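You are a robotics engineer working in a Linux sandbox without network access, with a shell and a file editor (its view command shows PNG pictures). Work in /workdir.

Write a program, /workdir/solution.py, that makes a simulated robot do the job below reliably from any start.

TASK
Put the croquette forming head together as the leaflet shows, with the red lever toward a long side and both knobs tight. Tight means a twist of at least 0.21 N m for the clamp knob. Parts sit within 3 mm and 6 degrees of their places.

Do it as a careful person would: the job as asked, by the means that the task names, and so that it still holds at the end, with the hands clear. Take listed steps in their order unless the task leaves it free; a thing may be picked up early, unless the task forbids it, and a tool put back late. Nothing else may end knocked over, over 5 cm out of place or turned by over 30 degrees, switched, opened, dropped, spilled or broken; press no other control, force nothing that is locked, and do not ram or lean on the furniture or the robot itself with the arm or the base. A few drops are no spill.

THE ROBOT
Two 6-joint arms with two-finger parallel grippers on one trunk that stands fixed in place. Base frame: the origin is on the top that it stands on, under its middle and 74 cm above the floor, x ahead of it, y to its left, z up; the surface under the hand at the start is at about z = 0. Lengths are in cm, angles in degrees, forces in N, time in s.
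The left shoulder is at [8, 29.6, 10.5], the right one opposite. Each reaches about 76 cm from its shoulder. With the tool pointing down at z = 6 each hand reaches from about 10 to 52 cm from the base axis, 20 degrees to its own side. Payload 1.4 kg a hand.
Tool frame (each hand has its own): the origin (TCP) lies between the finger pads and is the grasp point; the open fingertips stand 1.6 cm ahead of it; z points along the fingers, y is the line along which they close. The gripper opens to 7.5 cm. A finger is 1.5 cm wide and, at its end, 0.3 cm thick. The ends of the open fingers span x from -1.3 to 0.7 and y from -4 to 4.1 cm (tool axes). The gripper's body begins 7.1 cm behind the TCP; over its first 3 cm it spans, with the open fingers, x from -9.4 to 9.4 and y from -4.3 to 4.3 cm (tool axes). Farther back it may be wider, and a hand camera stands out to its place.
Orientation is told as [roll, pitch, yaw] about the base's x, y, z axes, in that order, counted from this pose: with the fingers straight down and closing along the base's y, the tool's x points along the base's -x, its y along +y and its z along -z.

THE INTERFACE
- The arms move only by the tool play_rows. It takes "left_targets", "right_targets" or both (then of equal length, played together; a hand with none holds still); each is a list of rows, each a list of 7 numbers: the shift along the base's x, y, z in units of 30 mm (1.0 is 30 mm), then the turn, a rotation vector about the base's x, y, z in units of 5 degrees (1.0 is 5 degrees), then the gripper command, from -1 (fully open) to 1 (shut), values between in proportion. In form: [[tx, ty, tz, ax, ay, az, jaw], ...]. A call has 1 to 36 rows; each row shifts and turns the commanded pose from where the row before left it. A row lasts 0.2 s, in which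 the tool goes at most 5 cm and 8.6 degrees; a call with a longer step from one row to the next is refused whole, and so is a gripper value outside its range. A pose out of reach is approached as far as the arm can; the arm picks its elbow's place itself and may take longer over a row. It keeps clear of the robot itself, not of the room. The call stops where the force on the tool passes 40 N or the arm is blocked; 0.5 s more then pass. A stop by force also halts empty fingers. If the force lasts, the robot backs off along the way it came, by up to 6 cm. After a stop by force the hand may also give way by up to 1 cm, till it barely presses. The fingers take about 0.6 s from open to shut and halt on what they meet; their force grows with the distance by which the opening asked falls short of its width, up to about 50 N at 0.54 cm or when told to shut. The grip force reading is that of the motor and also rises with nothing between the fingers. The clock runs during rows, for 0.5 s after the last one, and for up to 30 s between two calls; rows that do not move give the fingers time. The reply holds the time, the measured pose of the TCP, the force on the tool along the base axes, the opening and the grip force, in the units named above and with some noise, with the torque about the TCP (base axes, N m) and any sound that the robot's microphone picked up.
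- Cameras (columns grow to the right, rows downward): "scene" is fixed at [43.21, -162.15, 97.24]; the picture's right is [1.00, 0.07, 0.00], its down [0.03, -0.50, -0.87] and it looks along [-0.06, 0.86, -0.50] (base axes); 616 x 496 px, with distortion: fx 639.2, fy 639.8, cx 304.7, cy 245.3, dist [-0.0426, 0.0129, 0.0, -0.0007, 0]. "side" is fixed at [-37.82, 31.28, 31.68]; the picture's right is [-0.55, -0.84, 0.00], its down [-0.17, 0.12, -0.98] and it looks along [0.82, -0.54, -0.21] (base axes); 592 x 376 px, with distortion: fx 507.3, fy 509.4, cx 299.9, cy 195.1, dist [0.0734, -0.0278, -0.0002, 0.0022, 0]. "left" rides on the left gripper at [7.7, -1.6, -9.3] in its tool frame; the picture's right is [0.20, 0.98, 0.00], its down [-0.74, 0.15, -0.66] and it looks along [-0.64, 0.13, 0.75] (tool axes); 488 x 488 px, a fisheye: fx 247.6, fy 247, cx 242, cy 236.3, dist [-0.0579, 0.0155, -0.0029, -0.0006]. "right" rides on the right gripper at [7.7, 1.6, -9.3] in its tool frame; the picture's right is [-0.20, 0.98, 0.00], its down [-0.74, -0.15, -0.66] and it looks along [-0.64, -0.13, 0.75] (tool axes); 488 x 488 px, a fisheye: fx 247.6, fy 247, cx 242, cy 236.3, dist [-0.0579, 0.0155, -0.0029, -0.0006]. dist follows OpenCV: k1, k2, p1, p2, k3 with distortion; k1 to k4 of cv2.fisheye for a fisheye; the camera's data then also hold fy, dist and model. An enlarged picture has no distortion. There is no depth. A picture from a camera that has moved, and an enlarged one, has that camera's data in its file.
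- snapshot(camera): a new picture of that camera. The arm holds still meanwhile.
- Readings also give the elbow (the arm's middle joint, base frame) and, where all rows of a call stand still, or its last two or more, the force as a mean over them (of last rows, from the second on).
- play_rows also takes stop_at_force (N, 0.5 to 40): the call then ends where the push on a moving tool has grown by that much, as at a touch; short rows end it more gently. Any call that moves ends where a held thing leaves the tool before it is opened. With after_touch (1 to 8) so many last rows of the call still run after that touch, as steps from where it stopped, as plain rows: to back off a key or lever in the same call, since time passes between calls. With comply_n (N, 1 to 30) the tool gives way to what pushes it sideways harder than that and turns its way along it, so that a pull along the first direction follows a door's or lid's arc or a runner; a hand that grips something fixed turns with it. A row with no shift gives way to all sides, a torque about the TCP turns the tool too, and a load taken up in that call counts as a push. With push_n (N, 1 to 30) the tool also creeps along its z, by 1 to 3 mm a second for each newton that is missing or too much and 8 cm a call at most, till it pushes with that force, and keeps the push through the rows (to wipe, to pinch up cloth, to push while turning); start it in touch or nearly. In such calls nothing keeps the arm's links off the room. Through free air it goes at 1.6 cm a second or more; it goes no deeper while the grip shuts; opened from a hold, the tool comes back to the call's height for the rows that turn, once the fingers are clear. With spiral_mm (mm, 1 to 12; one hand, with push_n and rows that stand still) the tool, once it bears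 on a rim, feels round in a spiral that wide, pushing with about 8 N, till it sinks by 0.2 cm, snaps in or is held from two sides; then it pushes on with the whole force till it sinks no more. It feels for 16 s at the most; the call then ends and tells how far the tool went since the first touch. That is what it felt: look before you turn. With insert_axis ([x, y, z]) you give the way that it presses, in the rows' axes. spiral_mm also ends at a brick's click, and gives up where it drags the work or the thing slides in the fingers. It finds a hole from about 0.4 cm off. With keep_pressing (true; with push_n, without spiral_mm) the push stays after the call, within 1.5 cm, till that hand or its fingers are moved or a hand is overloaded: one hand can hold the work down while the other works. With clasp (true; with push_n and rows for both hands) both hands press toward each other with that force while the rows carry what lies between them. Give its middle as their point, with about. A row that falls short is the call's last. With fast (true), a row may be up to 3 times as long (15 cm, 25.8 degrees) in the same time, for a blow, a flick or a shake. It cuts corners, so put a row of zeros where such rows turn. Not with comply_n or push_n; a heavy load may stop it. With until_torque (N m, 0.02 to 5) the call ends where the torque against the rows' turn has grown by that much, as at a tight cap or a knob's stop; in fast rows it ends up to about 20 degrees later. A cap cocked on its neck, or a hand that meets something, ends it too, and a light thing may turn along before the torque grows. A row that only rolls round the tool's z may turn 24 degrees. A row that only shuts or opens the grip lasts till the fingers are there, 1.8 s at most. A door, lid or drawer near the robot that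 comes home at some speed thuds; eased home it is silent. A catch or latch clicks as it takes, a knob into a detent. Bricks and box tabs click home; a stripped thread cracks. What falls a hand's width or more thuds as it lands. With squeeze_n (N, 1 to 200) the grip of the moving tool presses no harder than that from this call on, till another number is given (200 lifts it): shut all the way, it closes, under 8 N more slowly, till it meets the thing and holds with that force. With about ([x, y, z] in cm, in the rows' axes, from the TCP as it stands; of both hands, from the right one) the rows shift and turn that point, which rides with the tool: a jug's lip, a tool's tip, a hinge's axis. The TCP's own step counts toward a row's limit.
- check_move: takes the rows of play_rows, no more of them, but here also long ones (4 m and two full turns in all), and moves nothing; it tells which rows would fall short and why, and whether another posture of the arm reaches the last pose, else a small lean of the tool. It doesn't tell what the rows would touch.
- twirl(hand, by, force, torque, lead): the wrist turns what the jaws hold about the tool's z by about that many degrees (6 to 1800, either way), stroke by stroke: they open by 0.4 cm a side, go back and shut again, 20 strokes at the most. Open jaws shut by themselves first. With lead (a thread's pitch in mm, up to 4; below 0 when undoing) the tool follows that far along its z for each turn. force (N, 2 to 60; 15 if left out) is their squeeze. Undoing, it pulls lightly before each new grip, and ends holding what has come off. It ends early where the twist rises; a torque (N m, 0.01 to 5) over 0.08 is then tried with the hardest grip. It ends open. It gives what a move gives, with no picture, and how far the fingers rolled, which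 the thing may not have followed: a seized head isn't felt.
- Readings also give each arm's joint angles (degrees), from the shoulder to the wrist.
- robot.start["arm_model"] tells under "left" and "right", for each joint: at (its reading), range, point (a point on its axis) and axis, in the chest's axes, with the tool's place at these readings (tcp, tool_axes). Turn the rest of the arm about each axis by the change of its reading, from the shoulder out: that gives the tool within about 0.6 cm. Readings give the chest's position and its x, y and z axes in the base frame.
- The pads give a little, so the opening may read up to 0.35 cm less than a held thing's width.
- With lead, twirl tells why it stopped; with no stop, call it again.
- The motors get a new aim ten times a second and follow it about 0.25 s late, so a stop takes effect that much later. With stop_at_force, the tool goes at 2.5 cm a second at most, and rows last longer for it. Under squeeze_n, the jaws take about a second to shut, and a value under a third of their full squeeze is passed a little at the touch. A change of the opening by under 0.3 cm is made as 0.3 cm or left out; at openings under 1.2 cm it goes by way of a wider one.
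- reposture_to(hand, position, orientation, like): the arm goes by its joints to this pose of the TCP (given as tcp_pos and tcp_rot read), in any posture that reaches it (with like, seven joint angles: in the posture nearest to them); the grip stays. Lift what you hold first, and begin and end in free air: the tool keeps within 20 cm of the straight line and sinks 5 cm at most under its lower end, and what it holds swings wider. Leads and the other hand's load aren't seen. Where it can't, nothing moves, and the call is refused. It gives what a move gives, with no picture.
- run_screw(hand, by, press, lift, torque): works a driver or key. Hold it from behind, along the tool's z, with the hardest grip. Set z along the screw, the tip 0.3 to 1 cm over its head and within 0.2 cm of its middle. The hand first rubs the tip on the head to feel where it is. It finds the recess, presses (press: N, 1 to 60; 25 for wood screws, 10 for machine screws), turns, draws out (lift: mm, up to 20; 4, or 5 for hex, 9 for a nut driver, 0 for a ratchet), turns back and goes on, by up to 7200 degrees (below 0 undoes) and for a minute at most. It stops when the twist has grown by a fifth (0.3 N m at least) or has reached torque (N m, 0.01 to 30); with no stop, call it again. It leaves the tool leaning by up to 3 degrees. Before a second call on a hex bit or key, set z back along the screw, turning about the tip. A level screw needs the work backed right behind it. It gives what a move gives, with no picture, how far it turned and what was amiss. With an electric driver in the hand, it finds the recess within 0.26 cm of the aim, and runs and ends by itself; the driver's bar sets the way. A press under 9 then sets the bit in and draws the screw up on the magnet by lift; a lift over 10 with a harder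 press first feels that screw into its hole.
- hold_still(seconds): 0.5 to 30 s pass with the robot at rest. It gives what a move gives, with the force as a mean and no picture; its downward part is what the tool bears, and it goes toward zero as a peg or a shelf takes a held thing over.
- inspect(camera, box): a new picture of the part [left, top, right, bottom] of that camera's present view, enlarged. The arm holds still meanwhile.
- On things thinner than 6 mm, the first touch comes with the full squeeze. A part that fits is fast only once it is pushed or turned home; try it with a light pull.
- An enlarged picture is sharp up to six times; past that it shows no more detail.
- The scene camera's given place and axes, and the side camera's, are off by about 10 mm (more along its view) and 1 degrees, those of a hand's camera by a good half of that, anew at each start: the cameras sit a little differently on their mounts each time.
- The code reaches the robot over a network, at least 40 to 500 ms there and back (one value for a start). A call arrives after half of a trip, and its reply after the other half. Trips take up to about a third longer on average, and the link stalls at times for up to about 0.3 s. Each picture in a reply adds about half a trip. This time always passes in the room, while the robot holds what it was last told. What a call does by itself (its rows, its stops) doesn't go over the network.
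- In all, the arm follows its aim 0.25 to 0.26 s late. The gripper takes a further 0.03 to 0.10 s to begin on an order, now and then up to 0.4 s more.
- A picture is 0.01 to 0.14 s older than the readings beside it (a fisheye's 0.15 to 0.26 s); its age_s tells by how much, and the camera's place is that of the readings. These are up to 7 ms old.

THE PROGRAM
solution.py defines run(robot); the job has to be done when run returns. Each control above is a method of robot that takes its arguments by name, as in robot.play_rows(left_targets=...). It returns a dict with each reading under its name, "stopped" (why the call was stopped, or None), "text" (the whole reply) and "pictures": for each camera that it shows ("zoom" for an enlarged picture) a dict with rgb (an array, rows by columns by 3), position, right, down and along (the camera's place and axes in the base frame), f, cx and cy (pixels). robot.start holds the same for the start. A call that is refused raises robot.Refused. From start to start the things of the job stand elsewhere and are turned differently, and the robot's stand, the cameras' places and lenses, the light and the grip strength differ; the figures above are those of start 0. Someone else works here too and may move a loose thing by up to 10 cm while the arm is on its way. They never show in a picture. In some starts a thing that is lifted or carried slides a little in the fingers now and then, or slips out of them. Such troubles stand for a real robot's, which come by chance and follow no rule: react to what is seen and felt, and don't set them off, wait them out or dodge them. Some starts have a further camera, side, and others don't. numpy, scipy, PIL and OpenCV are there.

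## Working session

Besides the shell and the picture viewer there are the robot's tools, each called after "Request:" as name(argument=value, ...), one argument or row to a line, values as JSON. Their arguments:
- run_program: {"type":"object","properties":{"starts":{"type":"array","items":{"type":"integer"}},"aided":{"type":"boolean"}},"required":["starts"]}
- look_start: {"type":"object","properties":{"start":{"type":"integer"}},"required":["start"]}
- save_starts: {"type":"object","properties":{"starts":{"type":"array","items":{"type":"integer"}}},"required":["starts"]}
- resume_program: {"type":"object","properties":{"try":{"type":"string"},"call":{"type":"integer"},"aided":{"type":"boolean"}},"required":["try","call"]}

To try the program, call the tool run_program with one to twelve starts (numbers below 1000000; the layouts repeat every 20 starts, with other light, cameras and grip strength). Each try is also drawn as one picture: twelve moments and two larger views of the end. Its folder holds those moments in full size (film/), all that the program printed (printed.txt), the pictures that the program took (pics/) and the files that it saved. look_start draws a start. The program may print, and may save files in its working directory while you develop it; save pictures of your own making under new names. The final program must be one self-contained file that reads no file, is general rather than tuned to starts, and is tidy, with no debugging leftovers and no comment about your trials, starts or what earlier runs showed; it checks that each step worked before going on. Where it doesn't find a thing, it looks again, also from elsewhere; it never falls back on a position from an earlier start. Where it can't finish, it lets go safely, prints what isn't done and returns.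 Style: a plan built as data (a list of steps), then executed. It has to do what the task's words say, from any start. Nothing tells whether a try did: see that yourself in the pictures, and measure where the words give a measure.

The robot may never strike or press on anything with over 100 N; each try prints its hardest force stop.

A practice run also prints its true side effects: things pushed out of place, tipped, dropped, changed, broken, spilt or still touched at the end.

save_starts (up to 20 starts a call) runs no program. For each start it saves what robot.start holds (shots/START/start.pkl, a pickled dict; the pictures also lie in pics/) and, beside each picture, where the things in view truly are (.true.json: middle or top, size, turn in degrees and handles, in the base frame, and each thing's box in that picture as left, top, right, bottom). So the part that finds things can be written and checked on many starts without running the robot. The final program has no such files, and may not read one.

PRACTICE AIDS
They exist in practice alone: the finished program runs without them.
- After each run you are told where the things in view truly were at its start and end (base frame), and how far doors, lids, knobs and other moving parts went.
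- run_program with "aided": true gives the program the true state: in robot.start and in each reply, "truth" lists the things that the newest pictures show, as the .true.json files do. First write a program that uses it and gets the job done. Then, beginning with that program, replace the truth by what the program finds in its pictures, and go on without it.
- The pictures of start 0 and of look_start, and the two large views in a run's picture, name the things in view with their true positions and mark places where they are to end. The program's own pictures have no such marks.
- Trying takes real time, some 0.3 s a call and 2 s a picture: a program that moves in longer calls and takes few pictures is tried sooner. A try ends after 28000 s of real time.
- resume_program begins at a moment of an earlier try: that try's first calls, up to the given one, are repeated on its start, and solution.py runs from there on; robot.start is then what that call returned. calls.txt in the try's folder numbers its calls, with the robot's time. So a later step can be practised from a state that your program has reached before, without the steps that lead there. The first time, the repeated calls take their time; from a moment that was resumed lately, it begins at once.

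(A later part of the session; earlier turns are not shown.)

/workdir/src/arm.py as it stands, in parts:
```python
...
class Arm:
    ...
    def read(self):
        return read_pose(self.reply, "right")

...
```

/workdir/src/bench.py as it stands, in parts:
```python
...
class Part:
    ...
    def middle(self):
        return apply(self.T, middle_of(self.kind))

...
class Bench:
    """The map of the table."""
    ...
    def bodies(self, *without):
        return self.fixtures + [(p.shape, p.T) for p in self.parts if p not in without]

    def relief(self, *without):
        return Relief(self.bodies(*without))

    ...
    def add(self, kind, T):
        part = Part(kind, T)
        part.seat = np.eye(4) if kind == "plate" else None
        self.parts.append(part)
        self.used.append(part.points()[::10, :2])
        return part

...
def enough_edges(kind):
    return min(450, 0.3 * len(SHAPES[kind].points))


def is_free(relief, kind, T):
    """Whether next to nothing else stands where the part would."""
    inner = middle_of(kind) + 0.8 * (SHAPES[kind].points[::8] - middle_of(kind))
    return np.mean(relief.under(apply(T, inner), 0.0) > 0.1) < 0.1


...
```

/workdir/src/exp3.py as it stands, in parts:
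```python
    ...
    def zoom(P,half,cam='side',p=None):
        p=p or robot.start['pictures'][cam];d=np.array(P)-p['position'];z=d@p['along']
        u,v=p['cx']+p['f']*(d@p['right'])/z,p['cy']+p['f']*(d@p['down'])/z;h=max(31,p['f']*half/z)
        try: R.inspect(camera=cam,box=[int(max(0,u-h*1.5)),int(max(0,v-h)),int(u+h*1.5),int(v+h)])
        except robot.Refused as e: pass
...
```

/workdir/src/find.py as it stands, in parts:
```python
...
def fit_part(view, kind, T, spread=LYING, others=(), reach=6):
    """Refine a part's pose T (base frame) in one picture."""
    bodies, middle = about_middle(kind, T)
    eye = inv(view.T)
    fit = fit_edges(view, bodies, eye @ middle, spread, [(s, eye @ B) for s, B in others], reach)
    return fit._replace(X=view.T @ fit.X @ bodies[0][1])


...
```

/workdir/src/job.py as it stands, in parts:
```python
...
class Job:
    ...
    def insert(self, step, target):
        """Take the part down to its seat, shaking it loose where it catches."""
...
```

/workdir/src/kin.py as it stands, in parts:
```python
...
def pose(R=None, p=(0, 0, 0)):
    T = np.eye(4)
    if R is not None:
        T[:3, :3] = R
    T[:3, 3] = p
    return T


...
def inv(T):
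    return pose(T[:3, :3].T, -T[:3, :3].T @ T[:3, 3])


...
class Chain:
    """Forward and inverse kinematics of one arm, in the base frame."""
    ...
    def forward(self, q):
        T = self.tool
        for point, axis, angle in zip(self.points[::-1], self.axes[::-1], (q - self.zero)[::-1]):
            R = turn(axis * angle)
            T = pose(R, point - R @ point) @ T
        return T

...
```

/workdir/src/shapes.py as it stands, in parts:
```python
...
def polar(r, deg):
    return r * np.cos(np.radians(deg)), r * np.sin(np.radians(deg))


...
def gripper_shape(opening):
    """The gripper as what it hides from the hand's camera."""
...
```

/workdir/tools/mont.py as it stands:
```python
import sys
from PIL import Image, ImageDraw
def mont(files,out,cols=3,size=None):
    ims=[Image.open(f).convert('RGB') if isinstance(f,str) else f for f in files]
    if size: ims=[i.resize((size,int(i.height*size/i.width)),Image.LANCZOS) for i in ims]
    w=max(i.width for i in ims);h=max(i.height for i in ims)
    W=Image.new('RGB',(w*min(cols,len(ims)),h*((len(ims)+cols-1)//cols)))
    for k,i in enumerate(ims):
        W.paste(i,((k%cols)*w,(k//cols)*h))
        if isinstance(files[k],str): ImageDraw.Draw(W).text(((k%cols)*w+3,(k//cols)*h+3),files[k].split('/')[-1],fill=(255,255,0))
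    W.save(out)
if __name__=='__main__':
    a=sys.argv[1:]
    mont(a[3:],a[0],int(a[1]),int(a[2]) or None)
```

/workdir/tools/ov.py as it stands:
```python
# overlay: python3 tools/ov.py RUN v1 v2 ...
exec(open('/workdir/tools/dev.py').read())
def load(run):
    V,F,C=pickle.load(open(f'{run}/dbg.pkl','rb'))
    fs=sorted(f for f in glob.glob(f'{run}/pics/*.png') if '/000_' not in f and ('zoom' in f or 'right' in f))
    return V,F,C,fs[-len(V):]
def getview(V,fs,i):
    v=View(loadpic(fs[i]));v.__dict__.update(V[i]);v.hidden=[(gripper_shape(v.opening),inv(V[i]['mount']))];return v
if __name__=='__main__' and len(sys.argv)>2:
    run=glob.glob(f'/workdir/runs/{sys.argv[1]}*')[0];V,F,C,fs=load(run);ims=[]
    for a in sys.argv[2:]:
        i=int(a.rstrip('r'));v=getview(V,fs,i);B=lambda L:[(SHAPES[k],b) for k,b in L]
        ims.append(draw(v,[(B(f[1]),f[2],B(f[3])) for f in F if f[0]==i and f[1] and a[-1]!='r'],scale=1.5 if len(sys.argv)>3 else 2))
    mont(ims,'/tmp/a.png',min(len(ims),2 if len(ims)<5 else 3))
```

```bash
cd /workdir && for r in 017_start0 017_start17 017_start18 017_start3 017_start4; do echo == $r; grep -E "STEP|sink|FAILED|SEARCH|picked|STOPPED|TEXT" runs/$r/log.txt | cut -c1-130 | sed 's/  */ /g' | grep -v "STOPPED the torque" | head -70; done | head -230
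```

```text
== 017_start0
 48 125 STEP 7 first sleeve on its stud
 56 142 picked w 1.66 hold vs plan [ 0.1 0.03 0.11 0.02 -0.68 0.03]
 63 156 sink to 4.98 [ 0.06 0.1 4.91 -0.13 0.14 0.1 ] [2.8 0. 0.4]
 64 159 sink to -0.25 [ 0.07 0.11 0.08 -0.01 -0.26 0.07] [ 2.7 -0.1 2.1]
 67 162 STEP 8 second sleeve on its stud
 76 172 picked w 1.66 hold vs plan [-0.14 -0.02 0.28 -0.41 0.65 0.06]
 81 183 sink to 4.98 [ 0.02 0.04 4.86 0.09 -0.19 -0. ] [ 1.6 0.4 -0.1]
 82 185 sink to -0.25 [ 0.11 0.04 0.22 -0.02 -0.6 -0.01] [1. 0.1 0.3]
 85 188 STEP 9 bridge on the studs
 95 202 picked w 5.55 hold vs plan [ 0.02 -0.02 -0.01 0.17 0.26 0.19]
 106 228 sink to 1.78 [ 0.01 0. 1.71 0.21 -0.07 0.09] [ 2.8 0.3 -0.9]
 107 231 sink to -0.25 [-0.04 0.01 0.06 -0.08 0.13 0.11] [2.5 0.4 0.4]
 110 233 STEP 10 first knob on its stud
 120 248 picked w 2.81 hold vs plan [ 0.08 0.07 0.25 -0.58 0.01 -0.04]
 127 267 sink to -0.00 [ 0.02 -0.04 -0.03 -0.35 0.37 -0.02] [4. 1. 3.6]
 128 269 sink to -0.25 [ 0.03 -0.05 -0.04 -0.21 0.23 -0.03] [ 3.9 -0.4 2.2]
 131 272 STEP 11 first knob screwed tight
 258 652 STOPPED stopped in row 14 (right hand): the torque grew by the amount asked; the commanded pose is now the measured one
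 296 708 STEP 12 second knob on its stud
 310 727 picked w 2.89 hold vs plan [ 0.03 0.06 0.03 -0.75 0.6 0.06]
 321 755 sink to -0.00 BLOCKED [-0.05 0.04 0.44 0.33 -0.16 -0.03] [1.7 0.2 1.6]
 326 768 sink to -0.00 [-0. -0.03 -0.03 0.43 0.2 0.11] [ 0.6 -1. 0. ]
 327 770 sink to -0.25 [ 0.01 -0.02 -0.04 0.52 0.15 0.11] [ 1.4 -0.1 1.1]
 330 772 STEP 13 second knob screwed tight
 427 1142 STOPPED stopped in row 5 (right hand): the torque grew by the amount asked; the commanded pose is now the measured one
 462 1271 STEP 14 nozzle in the bridge
 477 1305 picked w 3.85 hold vs plan [ 0.01 -0.01 -0. -0.51 0.01 0.4 ]
 494 1334 picked w 3.85 hold vs plan [ 0.17 -0.08 0.07 -0.74 -0.17 0.6 ]
 503 1364 sink to 0.20 [-0.01 0.06 0.12 0.01 0.33 -0. ] [1.4 0.4 0.5]
 504 1367 sink to -0.25 [ 0.01 0.05 0.11 -0.04 0.13 0. ] [2. 0.9 4. ]
 507 1370 STEP 15 filling tube in the nozzle
 519 1392 STOPPED stopped in row 7 (right hand): the held thing left the tool; the commanded pose is now the measured one
 519 1392 FAILED Halted('the arm stopped (stopped in row 7 (right hand): the held thing left the tool; the commanded pose is now t
== 017_start17
 48 118 STEP 7 first sleeve on its stud
 56 137 picked w 1.63 hold vs plan [ 0.09 -0.06 0.01 0.01 0.1 -0.14]
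 63 152 sink to 4.98 [-0.06 -0.03 4.89 0.02 0.33 -0.1 ] [1.8 0.3 0.1]
 64 155 sink to -0.25 [ 0.01 -0.06 0.03 -0.13 -0.25 -0.09] [3. 0.3 0.4]
 67 158 STEP 8 second sleeve on its stud
 76 168 picked w 1.64 hold vs plan [ 0.06 -0.04 0.1 0.53 0.68 -0.15]
 83 184 sink to 4.98 [-0.07 0.04 5.04 0.02 0.01 -0. ] [ 0.2 -0.7 0.2]
 84 189 sink to -0.25 BLOCKED [ 0.04 0.02 0.41 -0.19 -0.45 -0.01] [2.2 1. 3.9]
 86 193 sink to -0.25 [ 0.07 -0.02 0.1 -0.34 -0.59 0.29] [1.2 1.4 4. ]
 89 196 STEP 9 bridge on the studs
 97 208 picked w 5.53 hold vs plan [ 0.05 -0.02 0.07 -0.25 0.23 0.15]
 106 227 sink to 1.78 [-0.12 0.03 1.89 0.14 0.02 -0.24] [0.7 0.3 0. ]
 107 229 sink to -0.25 BLOCKED [-0.13 -0. 0.8 -0.29 0.28 -0.25] [3.1 0.1 5.9]
 109 234 sink to -0.25 BLOCKED [-0.03 -0.05 0.56 -1.3 0.35 0.02] [ 0.3 -0.5 2.3]
 111 239 sink to -0.25 [ 0. -0.03 -0. -0.47 0.06 -0.17] [ 0.7 -1. 2.9]
 114 241 STEP 10 first knob on its stud
 122 253 picked w 2.88 hold vs plan [ 0.05 0.09 0.28 -0.8 0.84 -0.49]
 137 290 sink to -0.00 [ 0.03 -0.03 -0.03 -0.14 0.2 -0. ] [ 0.9 -0.3 1.3]
 138 291 sink to -0.25 [ 0.02 -0.01 -0.05 -0.09 0.06 -0.01] [1.5 1.1 1.8]
 141 294 STEP 11 first knob screwed tight
 226 623 STOPPED stopped in row 3 (right hand): the torque grew by the amount asked; the commanded pose is now the measured one
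 262 675 STEP 12 second knob on its stud
 272 689 picked w 2.87 hold vs plan [-0.27 0.06 0.12 -0.5 -0.38 0.63]
 279 703 sink to -0.00 [ 0.09 0. 0.08 0.02 -0.44 -0. ] [-0.6 0.3 0.6]
 280 705 sink to -0.25 [ 0.05 -0.02 -0.08 -0.14 -0.31 0.03] [1.7 1.4 3.9]
 283 707 STEP 13 second knob screwed tight
 372 1032 STOPPED stopped in row 6 (right hand): the torque grew by the amount asked; the commanded pose is now the measured one
 407 1133 STEP 14 nozzle in the bridge
 417 1168 picked w 3.89 hold vs plan [ 0.12 0.01 0.13 -0.29 -0.8 1.08]
 422 1194 sink to 0.20 [-0.06 -0.01 0.2 0.28 0.05 -0. ] [0.6 0.6 0.4]
 423 1198 sink to -0.25 [-0. -0.01 0.09 0.31 -0.04 0. ] [3.3 0. 6.3]
 426 1204 STEP 15 filling tube in the nozzle
 434 1231 picked w 2.29 hold vs plan [ 0.09 0.05 0.49 -0.58 0.78 0.44]
 439 1256 sink to 2.30 [-0.07 -0.03 2.18 -0.09 0.24 0.1 ] [ 1.7 0.4 -0.8]
 440 1264 sink to -0.25 BLOCKED [-0.03 0. 0.41 0.06 -0.15 0.09] [1.2 0.8 2.4]
 442 1281 sink to -0.25 BLOCKED [-0. 0.01 0.37 0.33 -0.7 -0.03] [ 1.1 -0.3 5.2]
 444 1295 sink to -0.25 [ 0. 0.02 0.32 0.48 -1.07 0.15] [0.7 0.4 8. ]
 446 1305 sink to -0.25 [ 0.03 0.01 0.29 0.72 -1.4 0.15] [-1.2 -0.2 8.1]
 448 1313 sink to -0.25 [ 0. 0.06 0.26 0.84 -1.56 0.25] [ 0.3 0.9 11.5]
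 450 1322 sink to -0.25 [ 0.04 0.05 0.26 0.98 -1.95 0.14] [ 0.4 0.7 13.1]
 452 1329 sink to -0.25 [ 0.05 0.03 0.21 1.28 -2.34 0.23] [-0.5 0.4 15.3]
== 017_start18
 48 114 STEP 7 first sleeve on its stud
 57 131 picked w 1.67 hold vs plan [-0.07 0.02 -0.02 0.27 0.22 -0.01]
 62 141 sink to 4.98 [-0.08 -0.02 4.93 0.1 0.31 -0.1 ] [5. 0.8 0.9]
 63 144 sink to -0.25 [-0. -0.03 -0.03 0.01 0.33 -0.12] [-0.4 0.9 1.2]
 66 147 STEP 8 second sleeve on its stud
 75 158 picked w 1.67 hold vs plan [-0.07 0.01 0.14 0.29 0.47 -0.32]
 80 170 sink to 4.98 [0.05 0.07 5.1 0.09 0.03 0. ] [0.7 0.4 0.4]
 81 174 sink to -0.25 [ 0.1 0.03 0.03 0. -0.08 -0.01] [0.5 0.6 4.9]
 84 177 STEP 9 bridge on the studs
 92 189 picked w 5.53 hold vs plan [ 0.04 -0.03 0.03 -0.5 -0.14 0.07]
 101 210 sink to 1.78 [ 0.01 -0.08 1.8 -0.42 0.12 -0.16] [-1.4 -0.4 -1. ]
 102 212 sink to -0.25 [ 0.07 -0.07 0.18 -0.62 0.11 -0.17] [-0.2 -0.5 1.3]
 105 216 STEP 10 first knob on its stud
 113 230 picked w 2.84 hold vs plan [ 0.06 0.01 0.22 -0.07 -0.57 -0.03]
 118 243 sink to -0.00 [-0. -0.03 -0.01 -0.03 0.26 -0.02] [ 0.2 -0.8 -0.5]
 119 245 sink to -0.25 [ 0. -0.02 -0.02 0.04 0.07 -0.02] [2.8 0.1 2.4]
 122 249 STEP 11 first knob screwed tight
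 244 659 STOPPED stopped in row 3 (right hand): the torque grew by the amount asked; the commanded pose is now the measured one
 256 677 STEP 12 second knob on its stud
 265 690 picked w 2.86 hold vs plan [-0.03 -0.04 -0.01 -0.43 -0.55 2.01]
 278 725 sink to -0.00 [ 0.07 -0.02 0.14 -0.65 1.18 0.07] [-0.5 0.6 2.5]
 279 728 sink to -0.25 [ 0.05 -0.01 0.12 -0.73 1.13 0.14] [0.6 1.4 6.3]
 282 732 STEP 13 second knob screwed tight
 381 1187 STOPPED stopped in row 5 (right hand): the torque grew by the amount asked; the commanded pose is now the measured one
 413 1293 STEP 14 nozzle in the bridge
 428 1320 picked w 3.83 hold vs plan [-0.01 -0.06 0.16 -0.02 -0.15 0.31]
 437 1348 sink to 0.20 [ 0.03 0.05 0.22 0.01 0.01 -0.05] [-0.7 0.7 -0.5]
 438 1351 sink to -0.25 [ 0. 0.01 0. 0.01 0.01 -0.05] [ 0.3 -1.4 2.3]
 441 1355 STEP 15 filling tube in the nozzle
 449 1371 picked w 2.28 hold vs plan [-0.06 0. 0.16 -0.1 -0.23 0.14]
 465 1409 picked w 2.26 hold vs plan [-0.01 -0.03 0.03 -0.44 0.51 0.47]
 472 1431 sink to 2.30 [-0.08 -0.01 2.35 -0.05 0.34 0. ] [ 2.3 0.9 -0.6]
 473 1434 sink to -0.25 [-0. -0.05 0.05 -0.04 0.24 -0. ] [-0.5 0.3 0.7]
== 017_start3
 48 124 STEP 7 first sleeve on its stud
 58 144 picked w 1.68 hold vs plan [ 0.09 -0.01 0.01 -0.04 0.3 0.06]
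 65 160 sink to 4.98 [ 0.03 0.11 4.9 -0.11 0.15 -0.01] [0.9 0.1 1. ]
 66 163 sink to -0.25 [ 0.11 -0. 0.13 -0.29 -0.35 -0.14] [-0.5 0.5 1.3]
 69 166 STEP 8 second sleeve on its stud
 77 177 picked w 1.65 hold vs plan [-0.07 -0.04 0.07 0.17 -0.27 0.01]
 84 193 sink to 4.98 [-0.09 -0.02 5.06 -0.13 0.25 -0. ] [0.3 0. 0.7]
 85 197 sink to -0.25 [-0.01 0.01 0.08 0.14 -0.16 0. ] [1.3 0.5 1.7]
 88 200 STEP 9 bridge on the studs
 97 213 picked w 5.55 hold vs plan [-0.08 -0.02 0.06 0.06 0.32 0.24]
 108 242 sink to 1.78 [ 0.02 0.06 1.57 -0.08 -0.14 -0.15] [ 1.4 1.1 -1.1]
 109 245 sink to -0.25 [ 0.02 0.04 0.06 0.02 -0.04 -0.16] [ 2.2 1.1 -0.7]
 112 248 STEP 10 first knob on its stud
 121 264 picked w 2.85 hold vs plan [-0.02 -0.03 -0.01 0.6 0.64 -0.53]
 128 284 sink to -0.00 [ 0.07 -0.02 0.14 1.09 -0.98 -0.1 ] [-3.6 -0.2 -0.3]
 129 287 sink to -0.25 [ 0.06 0.05 -0.11 1.13 -0.9 -0.07] [1.1 0.4 2. ]
 132 290 STEP 11 first knob screwed tight
 221 614 STOPPED stopped in row 27 (right hand): the torque grew by the amount asked; the commanded pose is now the measured one
 258 674 STEP 12 second knob on its stud
 270 692 picked w 2.85 hold vs plan [ 0. -0.04 -0.1 0.12 -0.68 0.6 ]
 277 710 sink to -0.00 [ 0.04 -0.03 -0.02 0.13 -0.2 0.01] [4. 2.6 1.2]
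 278 712 sink to -0.25 [ 0.07 -0.08 -0.04 -0.07 -0.26 -0.07] [1.3 1. 1.7]
 281 715 STEP 13 second knob screwed tight
 428 1296 STOPPED stopped in row 18 (right hand): the torque grew by the amount asked; the commanded pose is now the measured one
 465 1372 STEP 14 nozzle in the bridge
 475 1390 picked w 3.88 hold vs plan [ 0.04 -0.01 -0.03 0.1 -0.12 1.3 ]
 490 1437 sink to 0.20 [-0.1 -0.06 0.4 -0.13 -0.56 0. ] [ 1.9 0.3 -0.1]
 491 1439 sink to -0.25 [-0.07 0.03 0.15 -0.2 -0.85 0.11] [5.5 2.9 4.4]
 494 1443 STEP 15 filling tube in the nozzle
 504 1461 picked w 2.25 hold vs plan [-0.01 -0. 0.12 -0.98 0.79 -0.47]
 513 1491 sink to 2.30 [-0.06 -0.07 2.02 -0.38 0.39 -0. ] [1.6 0.3 0.6]
 514 1497 sink to -0.25 [ 0. -0.09 0.16 0.07 0.16 -0.1 ] [1.6 1. 1.5]
== 017_start4
 48 122 STEP 7 first sleeve on its stud
 57 140 picked w 1.68 hold vs plan [-0.06 0.03 0.24 0.21 0.17 0.44]
 64 154 sink to 4.98 [ 0.05 0.01 4.94 -0.17 0.15 -0.1 ] [4.6 0.4 1.6]
 65 157 sink to -0.25 [-0.04 0.08 0.22 -0.22 -0.05 0. ] [-0.9 0.5 0.4]
 68 160 STEP 8 second sleeve on its stud
 76 170 picked w 1.66 hold vs plan [-0.02 0.04 -0.09 0.68 -0.01 -0.19]
 89 200 sink to 4.98 [ 0.03 -0.01 5.12 -0.01 -0.09 0. ] [ 0.5 -0.6 0. ]
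 90 204 sink to -0.25 [-0.01 -0. -0.01 -0.32 -0.16 0. ] [0. 0.6 1.9]
 93 207 STEP 9 bridge on the studs
 101 218 picked w 5.52 hold vs plan [ 0. 0.01 -0.07 0.07 -0.05 -0.05]
 108 234 sink to 1.78 [-0.06 -0.05 1.56 -0.17 0.25 -0.08] [ 1.6 0.7 -1.2]
 109 236 sink to -0.25 BLOCKED [-0.07 -0.02 0.83 0.23 -0.15 -0.05] [3.2 0.1 4.1]
 111 240 sink to -0.25 [ 0. -0.01 0.04 0.33 -0.15 -0.15] [1.7 0.1 1.3]
 114 243 STEP 10 first knob on its stud
 125 260 picked w 2.86 hold vs plan [ 0.02 0.01 -0.08 -0.19 0.1 0.15]
 134 283 sink to -0.00 [-0.01 -0.02 0.15 0.18 -0.05 0.1 ] [ 1.2 -0.6 0.2]
 135 285 sink to -0.25 [ 0.01 -0.07 -0.01 0.09 -0.1 0.09] [4.8 0.2 2.5]
 138 288 STEP 11 first knob screwed tight
 239 649 STOPPED stopped in row 3 (right hand): the torque grew by the amount asked; the commanded pose is now the measured one
 266 689 STEP 12 second knob on its stud
 268 692 SEARCH [ 21.84 -27.48 0. ]
 274 700 SEARCHED [] [('knob', array([ 20.34, -21.21]))]
 285 714 picked w 2.81 hold vs plan [-0.11 -0. 0.18 -0.74 0.26 1.4 ]
 292 732 sink to -0.00 [ 0.02 -0.1 0.02 -0.1 0.03 0. ] [ 0.1 0.7 -1.2]
 293 734 sink to -0.25 [ 0.05 -0.09 0.01 -0.11 -0.27 0. ] [3.3 0.1 4.8]
 296 737 STEP 13 second knob screwed tight
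 389 1101 STOPPED stopped in row 5 (right hand): the torque grew by the amount asked; the commanded pose is now the measured one
 420 1220 STEP 14 nozzle in the bridge
 430 1258 picked w 3.80 hold vs plan [-0.04 -0.02 0.05 -0.56 -0.64 1.01]
 435 1286 sink to 0.20 [ 0.05 0. 0.22 -0.6 0.96 -0.1 ] [-0.3 -0.2 -0.5]
 436 1289 sink to -0.25 [ 0.03 0.05 0.01 -0.6 0.76 0. ] [ 0.5 -1.5 3. ]
 439 1293 STEP 15 filling tube in the nozzle
 447 1307 picked w 2.27 hold vs plan [ 0.14 -0.04 0.43 -0.91 -0.63 1.43]
 454 1325 sink to 2.30 [-0.07 -0.03 2.22 -0.03 0.29 -0.1 ] [1.2 0.1 0.3]
 455 1329 sink to -0.25 BLOCKED [-0.06 -0. 0.48 0.07 -0.1 -0. ] [ 1.7 -0.7 5. ]
 457 1338 sink to -0.25 BLOCKED [-0.05 -0.05 0.47 0.06 -0.51 -0.13] [1.7 0.1 6.6]
 459 1348 sink to -0.25 BLOCKED [-0.04 -0.06 0.42 0.21 -1. 0.06] [-0.7 1.1 8.2]
 461 1356 sink to -0.25 BLOCKED [-0.06 -0.03 0.38 0.02 -1.13 -0.1 ] [-0.4 -0.3 9.9]
 463 1366 sink to -0.25 [-0.04 -0.13 0.33 0.2 -1.41 -0.07] [-2.7 0.3 10.6]
 465 1374 sink to -0.25 [-0.07 -0.07 0.32 0.29 -1.7 0.13] [-3.2 -0.3 13.1]
 467 1383 sink to -0.25 [-0.04 -0.08 0.28 0.12 -2.25 -0.08] [-2.9 0.1 15.4]
 469 1392 sink to -0.25 [-0.01 -0.1 0.22 0.43 -2.69 -0.01] [-4.5 0.1 17.3]
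```

```bash
cd /workdir && ls runs/002_start0/pics runs/003_start8/pics | head -40
```

```text
runs/002_start0/pics:
000_left.json
000_left.png
000_right.json
000_right.png
000_scene.json
000_scene.png
000_side.json
000_side.png
001_zoom.json
001_zoom.png
002_zoom.json
002_zoom.png
003_zoom.json
003_zoom.png
004_zoom.json
004_zoom.png
005_zoom.json
005_zoom.png
006_zoom.json
006_zoom.png
007_zoom.json
007_zoom.png
008_zoom.json
008_zoom.png
009_zoom.json
009_zoom.png

runs/003_start8/pics:
000_left.json
000_left.png
000_right.json
000_right.png
000_scene.json
000_scene.png
000_side.json
000_side.png
001_zoom.json
001_zoom.png
002_zoom.json
```

```bash
cd /workdir && python3 - <<'E'
import sys; sys.path.insert(0,'tools')
from mont import mont
from PIL import Image
import glob
fs=sorted(glob.glob('runs/002_start0/pics/*zoom.png'))
ims=[Image.open(f).convert('RGB').resize((400,int(400*Image.open(f).size[1]/Image.open(f).size[0]))) for f in fs]
mont(ims,'/tmp/a.png',3)
E
```

```text
(no output)
```

View /tmp/a.png

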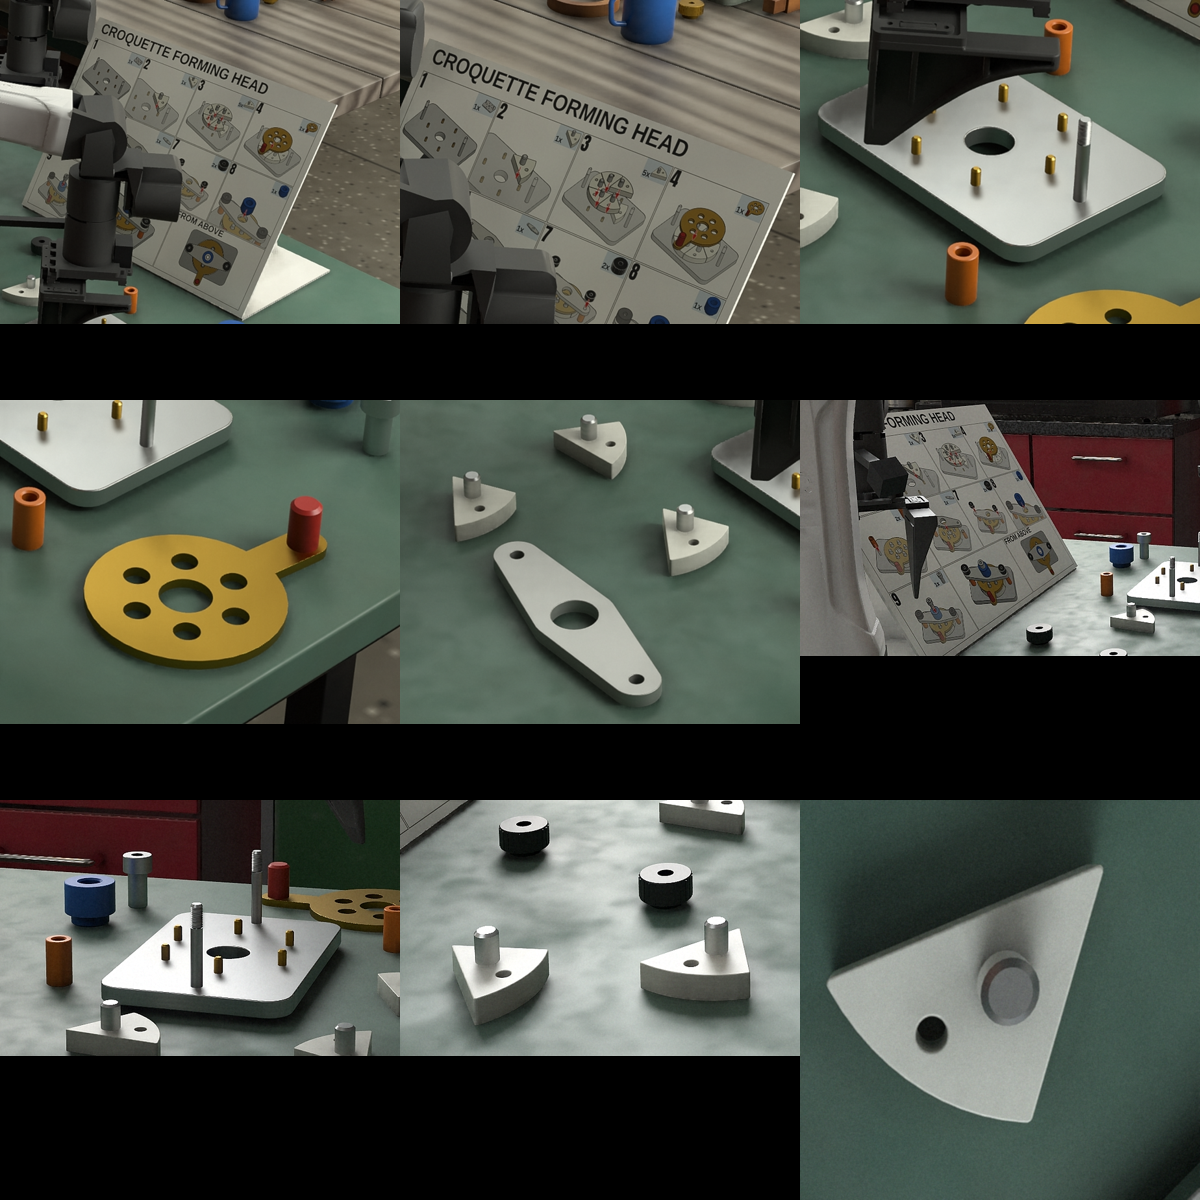

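```bash
cd /workdir && cat > tools/t16.py <<'E'
# share of present vs absent parts in wide views
import sys; sys.argv=sys.argv[:1]
exec(open('/workdir/tools/ov.py').read())
rng=np.random.default_rng(0);pres=[];absent=[]
for run in ['017_start0','017_start17','017_start18','017_start3','017_start4','016_start13','016_start5','015_start15','018_start8']:
    run='/workdir/runs/'+run
    V,F,C,fs=load(run)
    st=sorted(glob.glob(run+'/state*.pkl'),key=lambda f:int(f.split('state')[-1][:-4]))
    if not st: continue
    d=pickle.load(open(st[0],'rb'));ch=Chain(d['start'],'right');b=Bench(ch.base)
    for k,T,seat in d['parts']:b.add(k,T)
    for i,v in enumerate(V[:23]):
        if v['fisheye'] is None: continue
        view=getview(V,fs,i);view.T=ch.forward(v['joints']+d['offsets'])@d['mount'];view.hidden=[(gripper_shape(view.opening),inv(d['mount']))]
        for p in b.parts:
            dist=np.linalg.norm(p.middle()-view.T[:3,3])
            if dist>32 or p.kind=='plate':continue
            f=fit_part(view,p.kind,p.T,others=b.bodies(p));w=min(1,(25/dist)**2)*min(1,f.count/enough_edges(p.kind))**2
            if w>.6:
                pres.append((f.share,p.kind,run[-11:],i,round(w,2)))
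                a=rng.uniform(0,360);T=pose(p=(*polar(7,a),0))@p.T
                if is_free(b.relief(),p.kind,T):
                    f=fit_part(view,p.kind,T,others=b.bodies(p))
                    if f.count>enough_edges(p.kind)*.8:absent.append((f.share,p.kind,run[-11:],i))
pres.sort();absent.sort()
print(len(pres),[(round(float(a[0]),2),)+a[1:] for a in pres[:25]])
print(len(absent),np.percentile([a[0] for a in absent],[50,80,90,95,99]),[(round(float(a[0]),2),)+a[1:] for a in absent[-12:]])
E
time python3 tools/t16.py
```

```text
Traceback (most recent call last):
  File "/workdir/tools/t16.py", line 7, in <module>
    V,F,C,fs=load(run)
             ~~~~^^^^^
  File "<string>", line 4, in load
FileNotFoundError: [Errno 2] No such file or directory: '/workdir/runs/018_start8/dbg.pkl'

real	0m10.449s
user	0m10.071s
sys	0m0.177s
```

```bash
cd /workdir && sed -i "s/,'018_start8'//" tools/t16.py && time python3 tools/t16.py
```

```text
371 [(0.23, 'tube', '017_start17', 21, 1), (0.4, 'tube', '016_start13', 22, np.float64(0.77)), (0.48, 'tube', '/017_start3', 6, 1), (0.5, 'tube', '015_start15', 4, np.float64(0.92)), (0.52, 'jaw', '/017_start4', 21, 0.75), (0.53, 'tube', '/016_start5', 20, np.float64(1.0)), (0.55, 'tube', '015_start15', 3, np.float64(0.78)), (0.57, 'jaw', '015_start15', 8, np.float64(0.77)), (0.57, 'tube', '/017_start3', 3, np.float64(0.75)), (0.58, 'jaw', '015_start15', 2, np.float64(0.67)), (0.59, 'jaw', '015_start15', 5, np.float64(0.88)), (0.59, 'jaw', '015_start15', 8, 1), (0.59, 'jaw', '015_start15', 3, np.float64(0.96)), (0.6, 'jaw', '/017_start0', 7, np.float64(0.86)), (0.6, 'jaw', '/017_start4', 3, np.float64(0.74)), (0.61, 'jaw', '/016_start5', 5, np.float64(0.82)), (0.61, 'jaw', '/017_start4', 7, np.float64(0.77)), (0.62, 'jaw', '/017_start4',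 7, np.float64(0.77)), (0.62, 'jaw', '/017_start0', 5, np.float64(0.76)), (0.63, 'knob', '/017_start4', 22, np.float64(0.82)), (0.63, 'jaw', '/017_start3', 3, np.float64(0.76)), (0.63, 'jaw', '016_start13', 5, np.float64(0.75)), (0.63, 'jaw', '/017_start4', 7, np.float64(0.98)), (0.64, 'jaw', '016_start13', 6, np.float64(0.61)), (0.64, 'jaw', '015_start15', 4, np.float64(0.94))]
225 [0.066 0.136 0.169 0.2   0.265] [(0.2, 'knob', '/017_start4', 8), (0.21, 'jaw', '017_start18', 6), (0.21, 'sleeve', '016_start13', 8), (0.23, 'knob', '017_start18', 22), (0.23, 'knob', '016_start13', 22), (0.23, 'jaw', '/016_start5', 5), (0.25, 'jaw', '/017_start0', 6), (0.25, 'nozzle', '/017_start3', 18), (0.26, 'sleeve', '015_start15', 20), (0.27, 'tube', '/017_start0', 21), (0.34, 'sleeve', '017_start18', 2), (0.37, 'tube', '015_start15', 6)]
real	0m9.569s
user	0m9.587s
sys	0m0.136s
```

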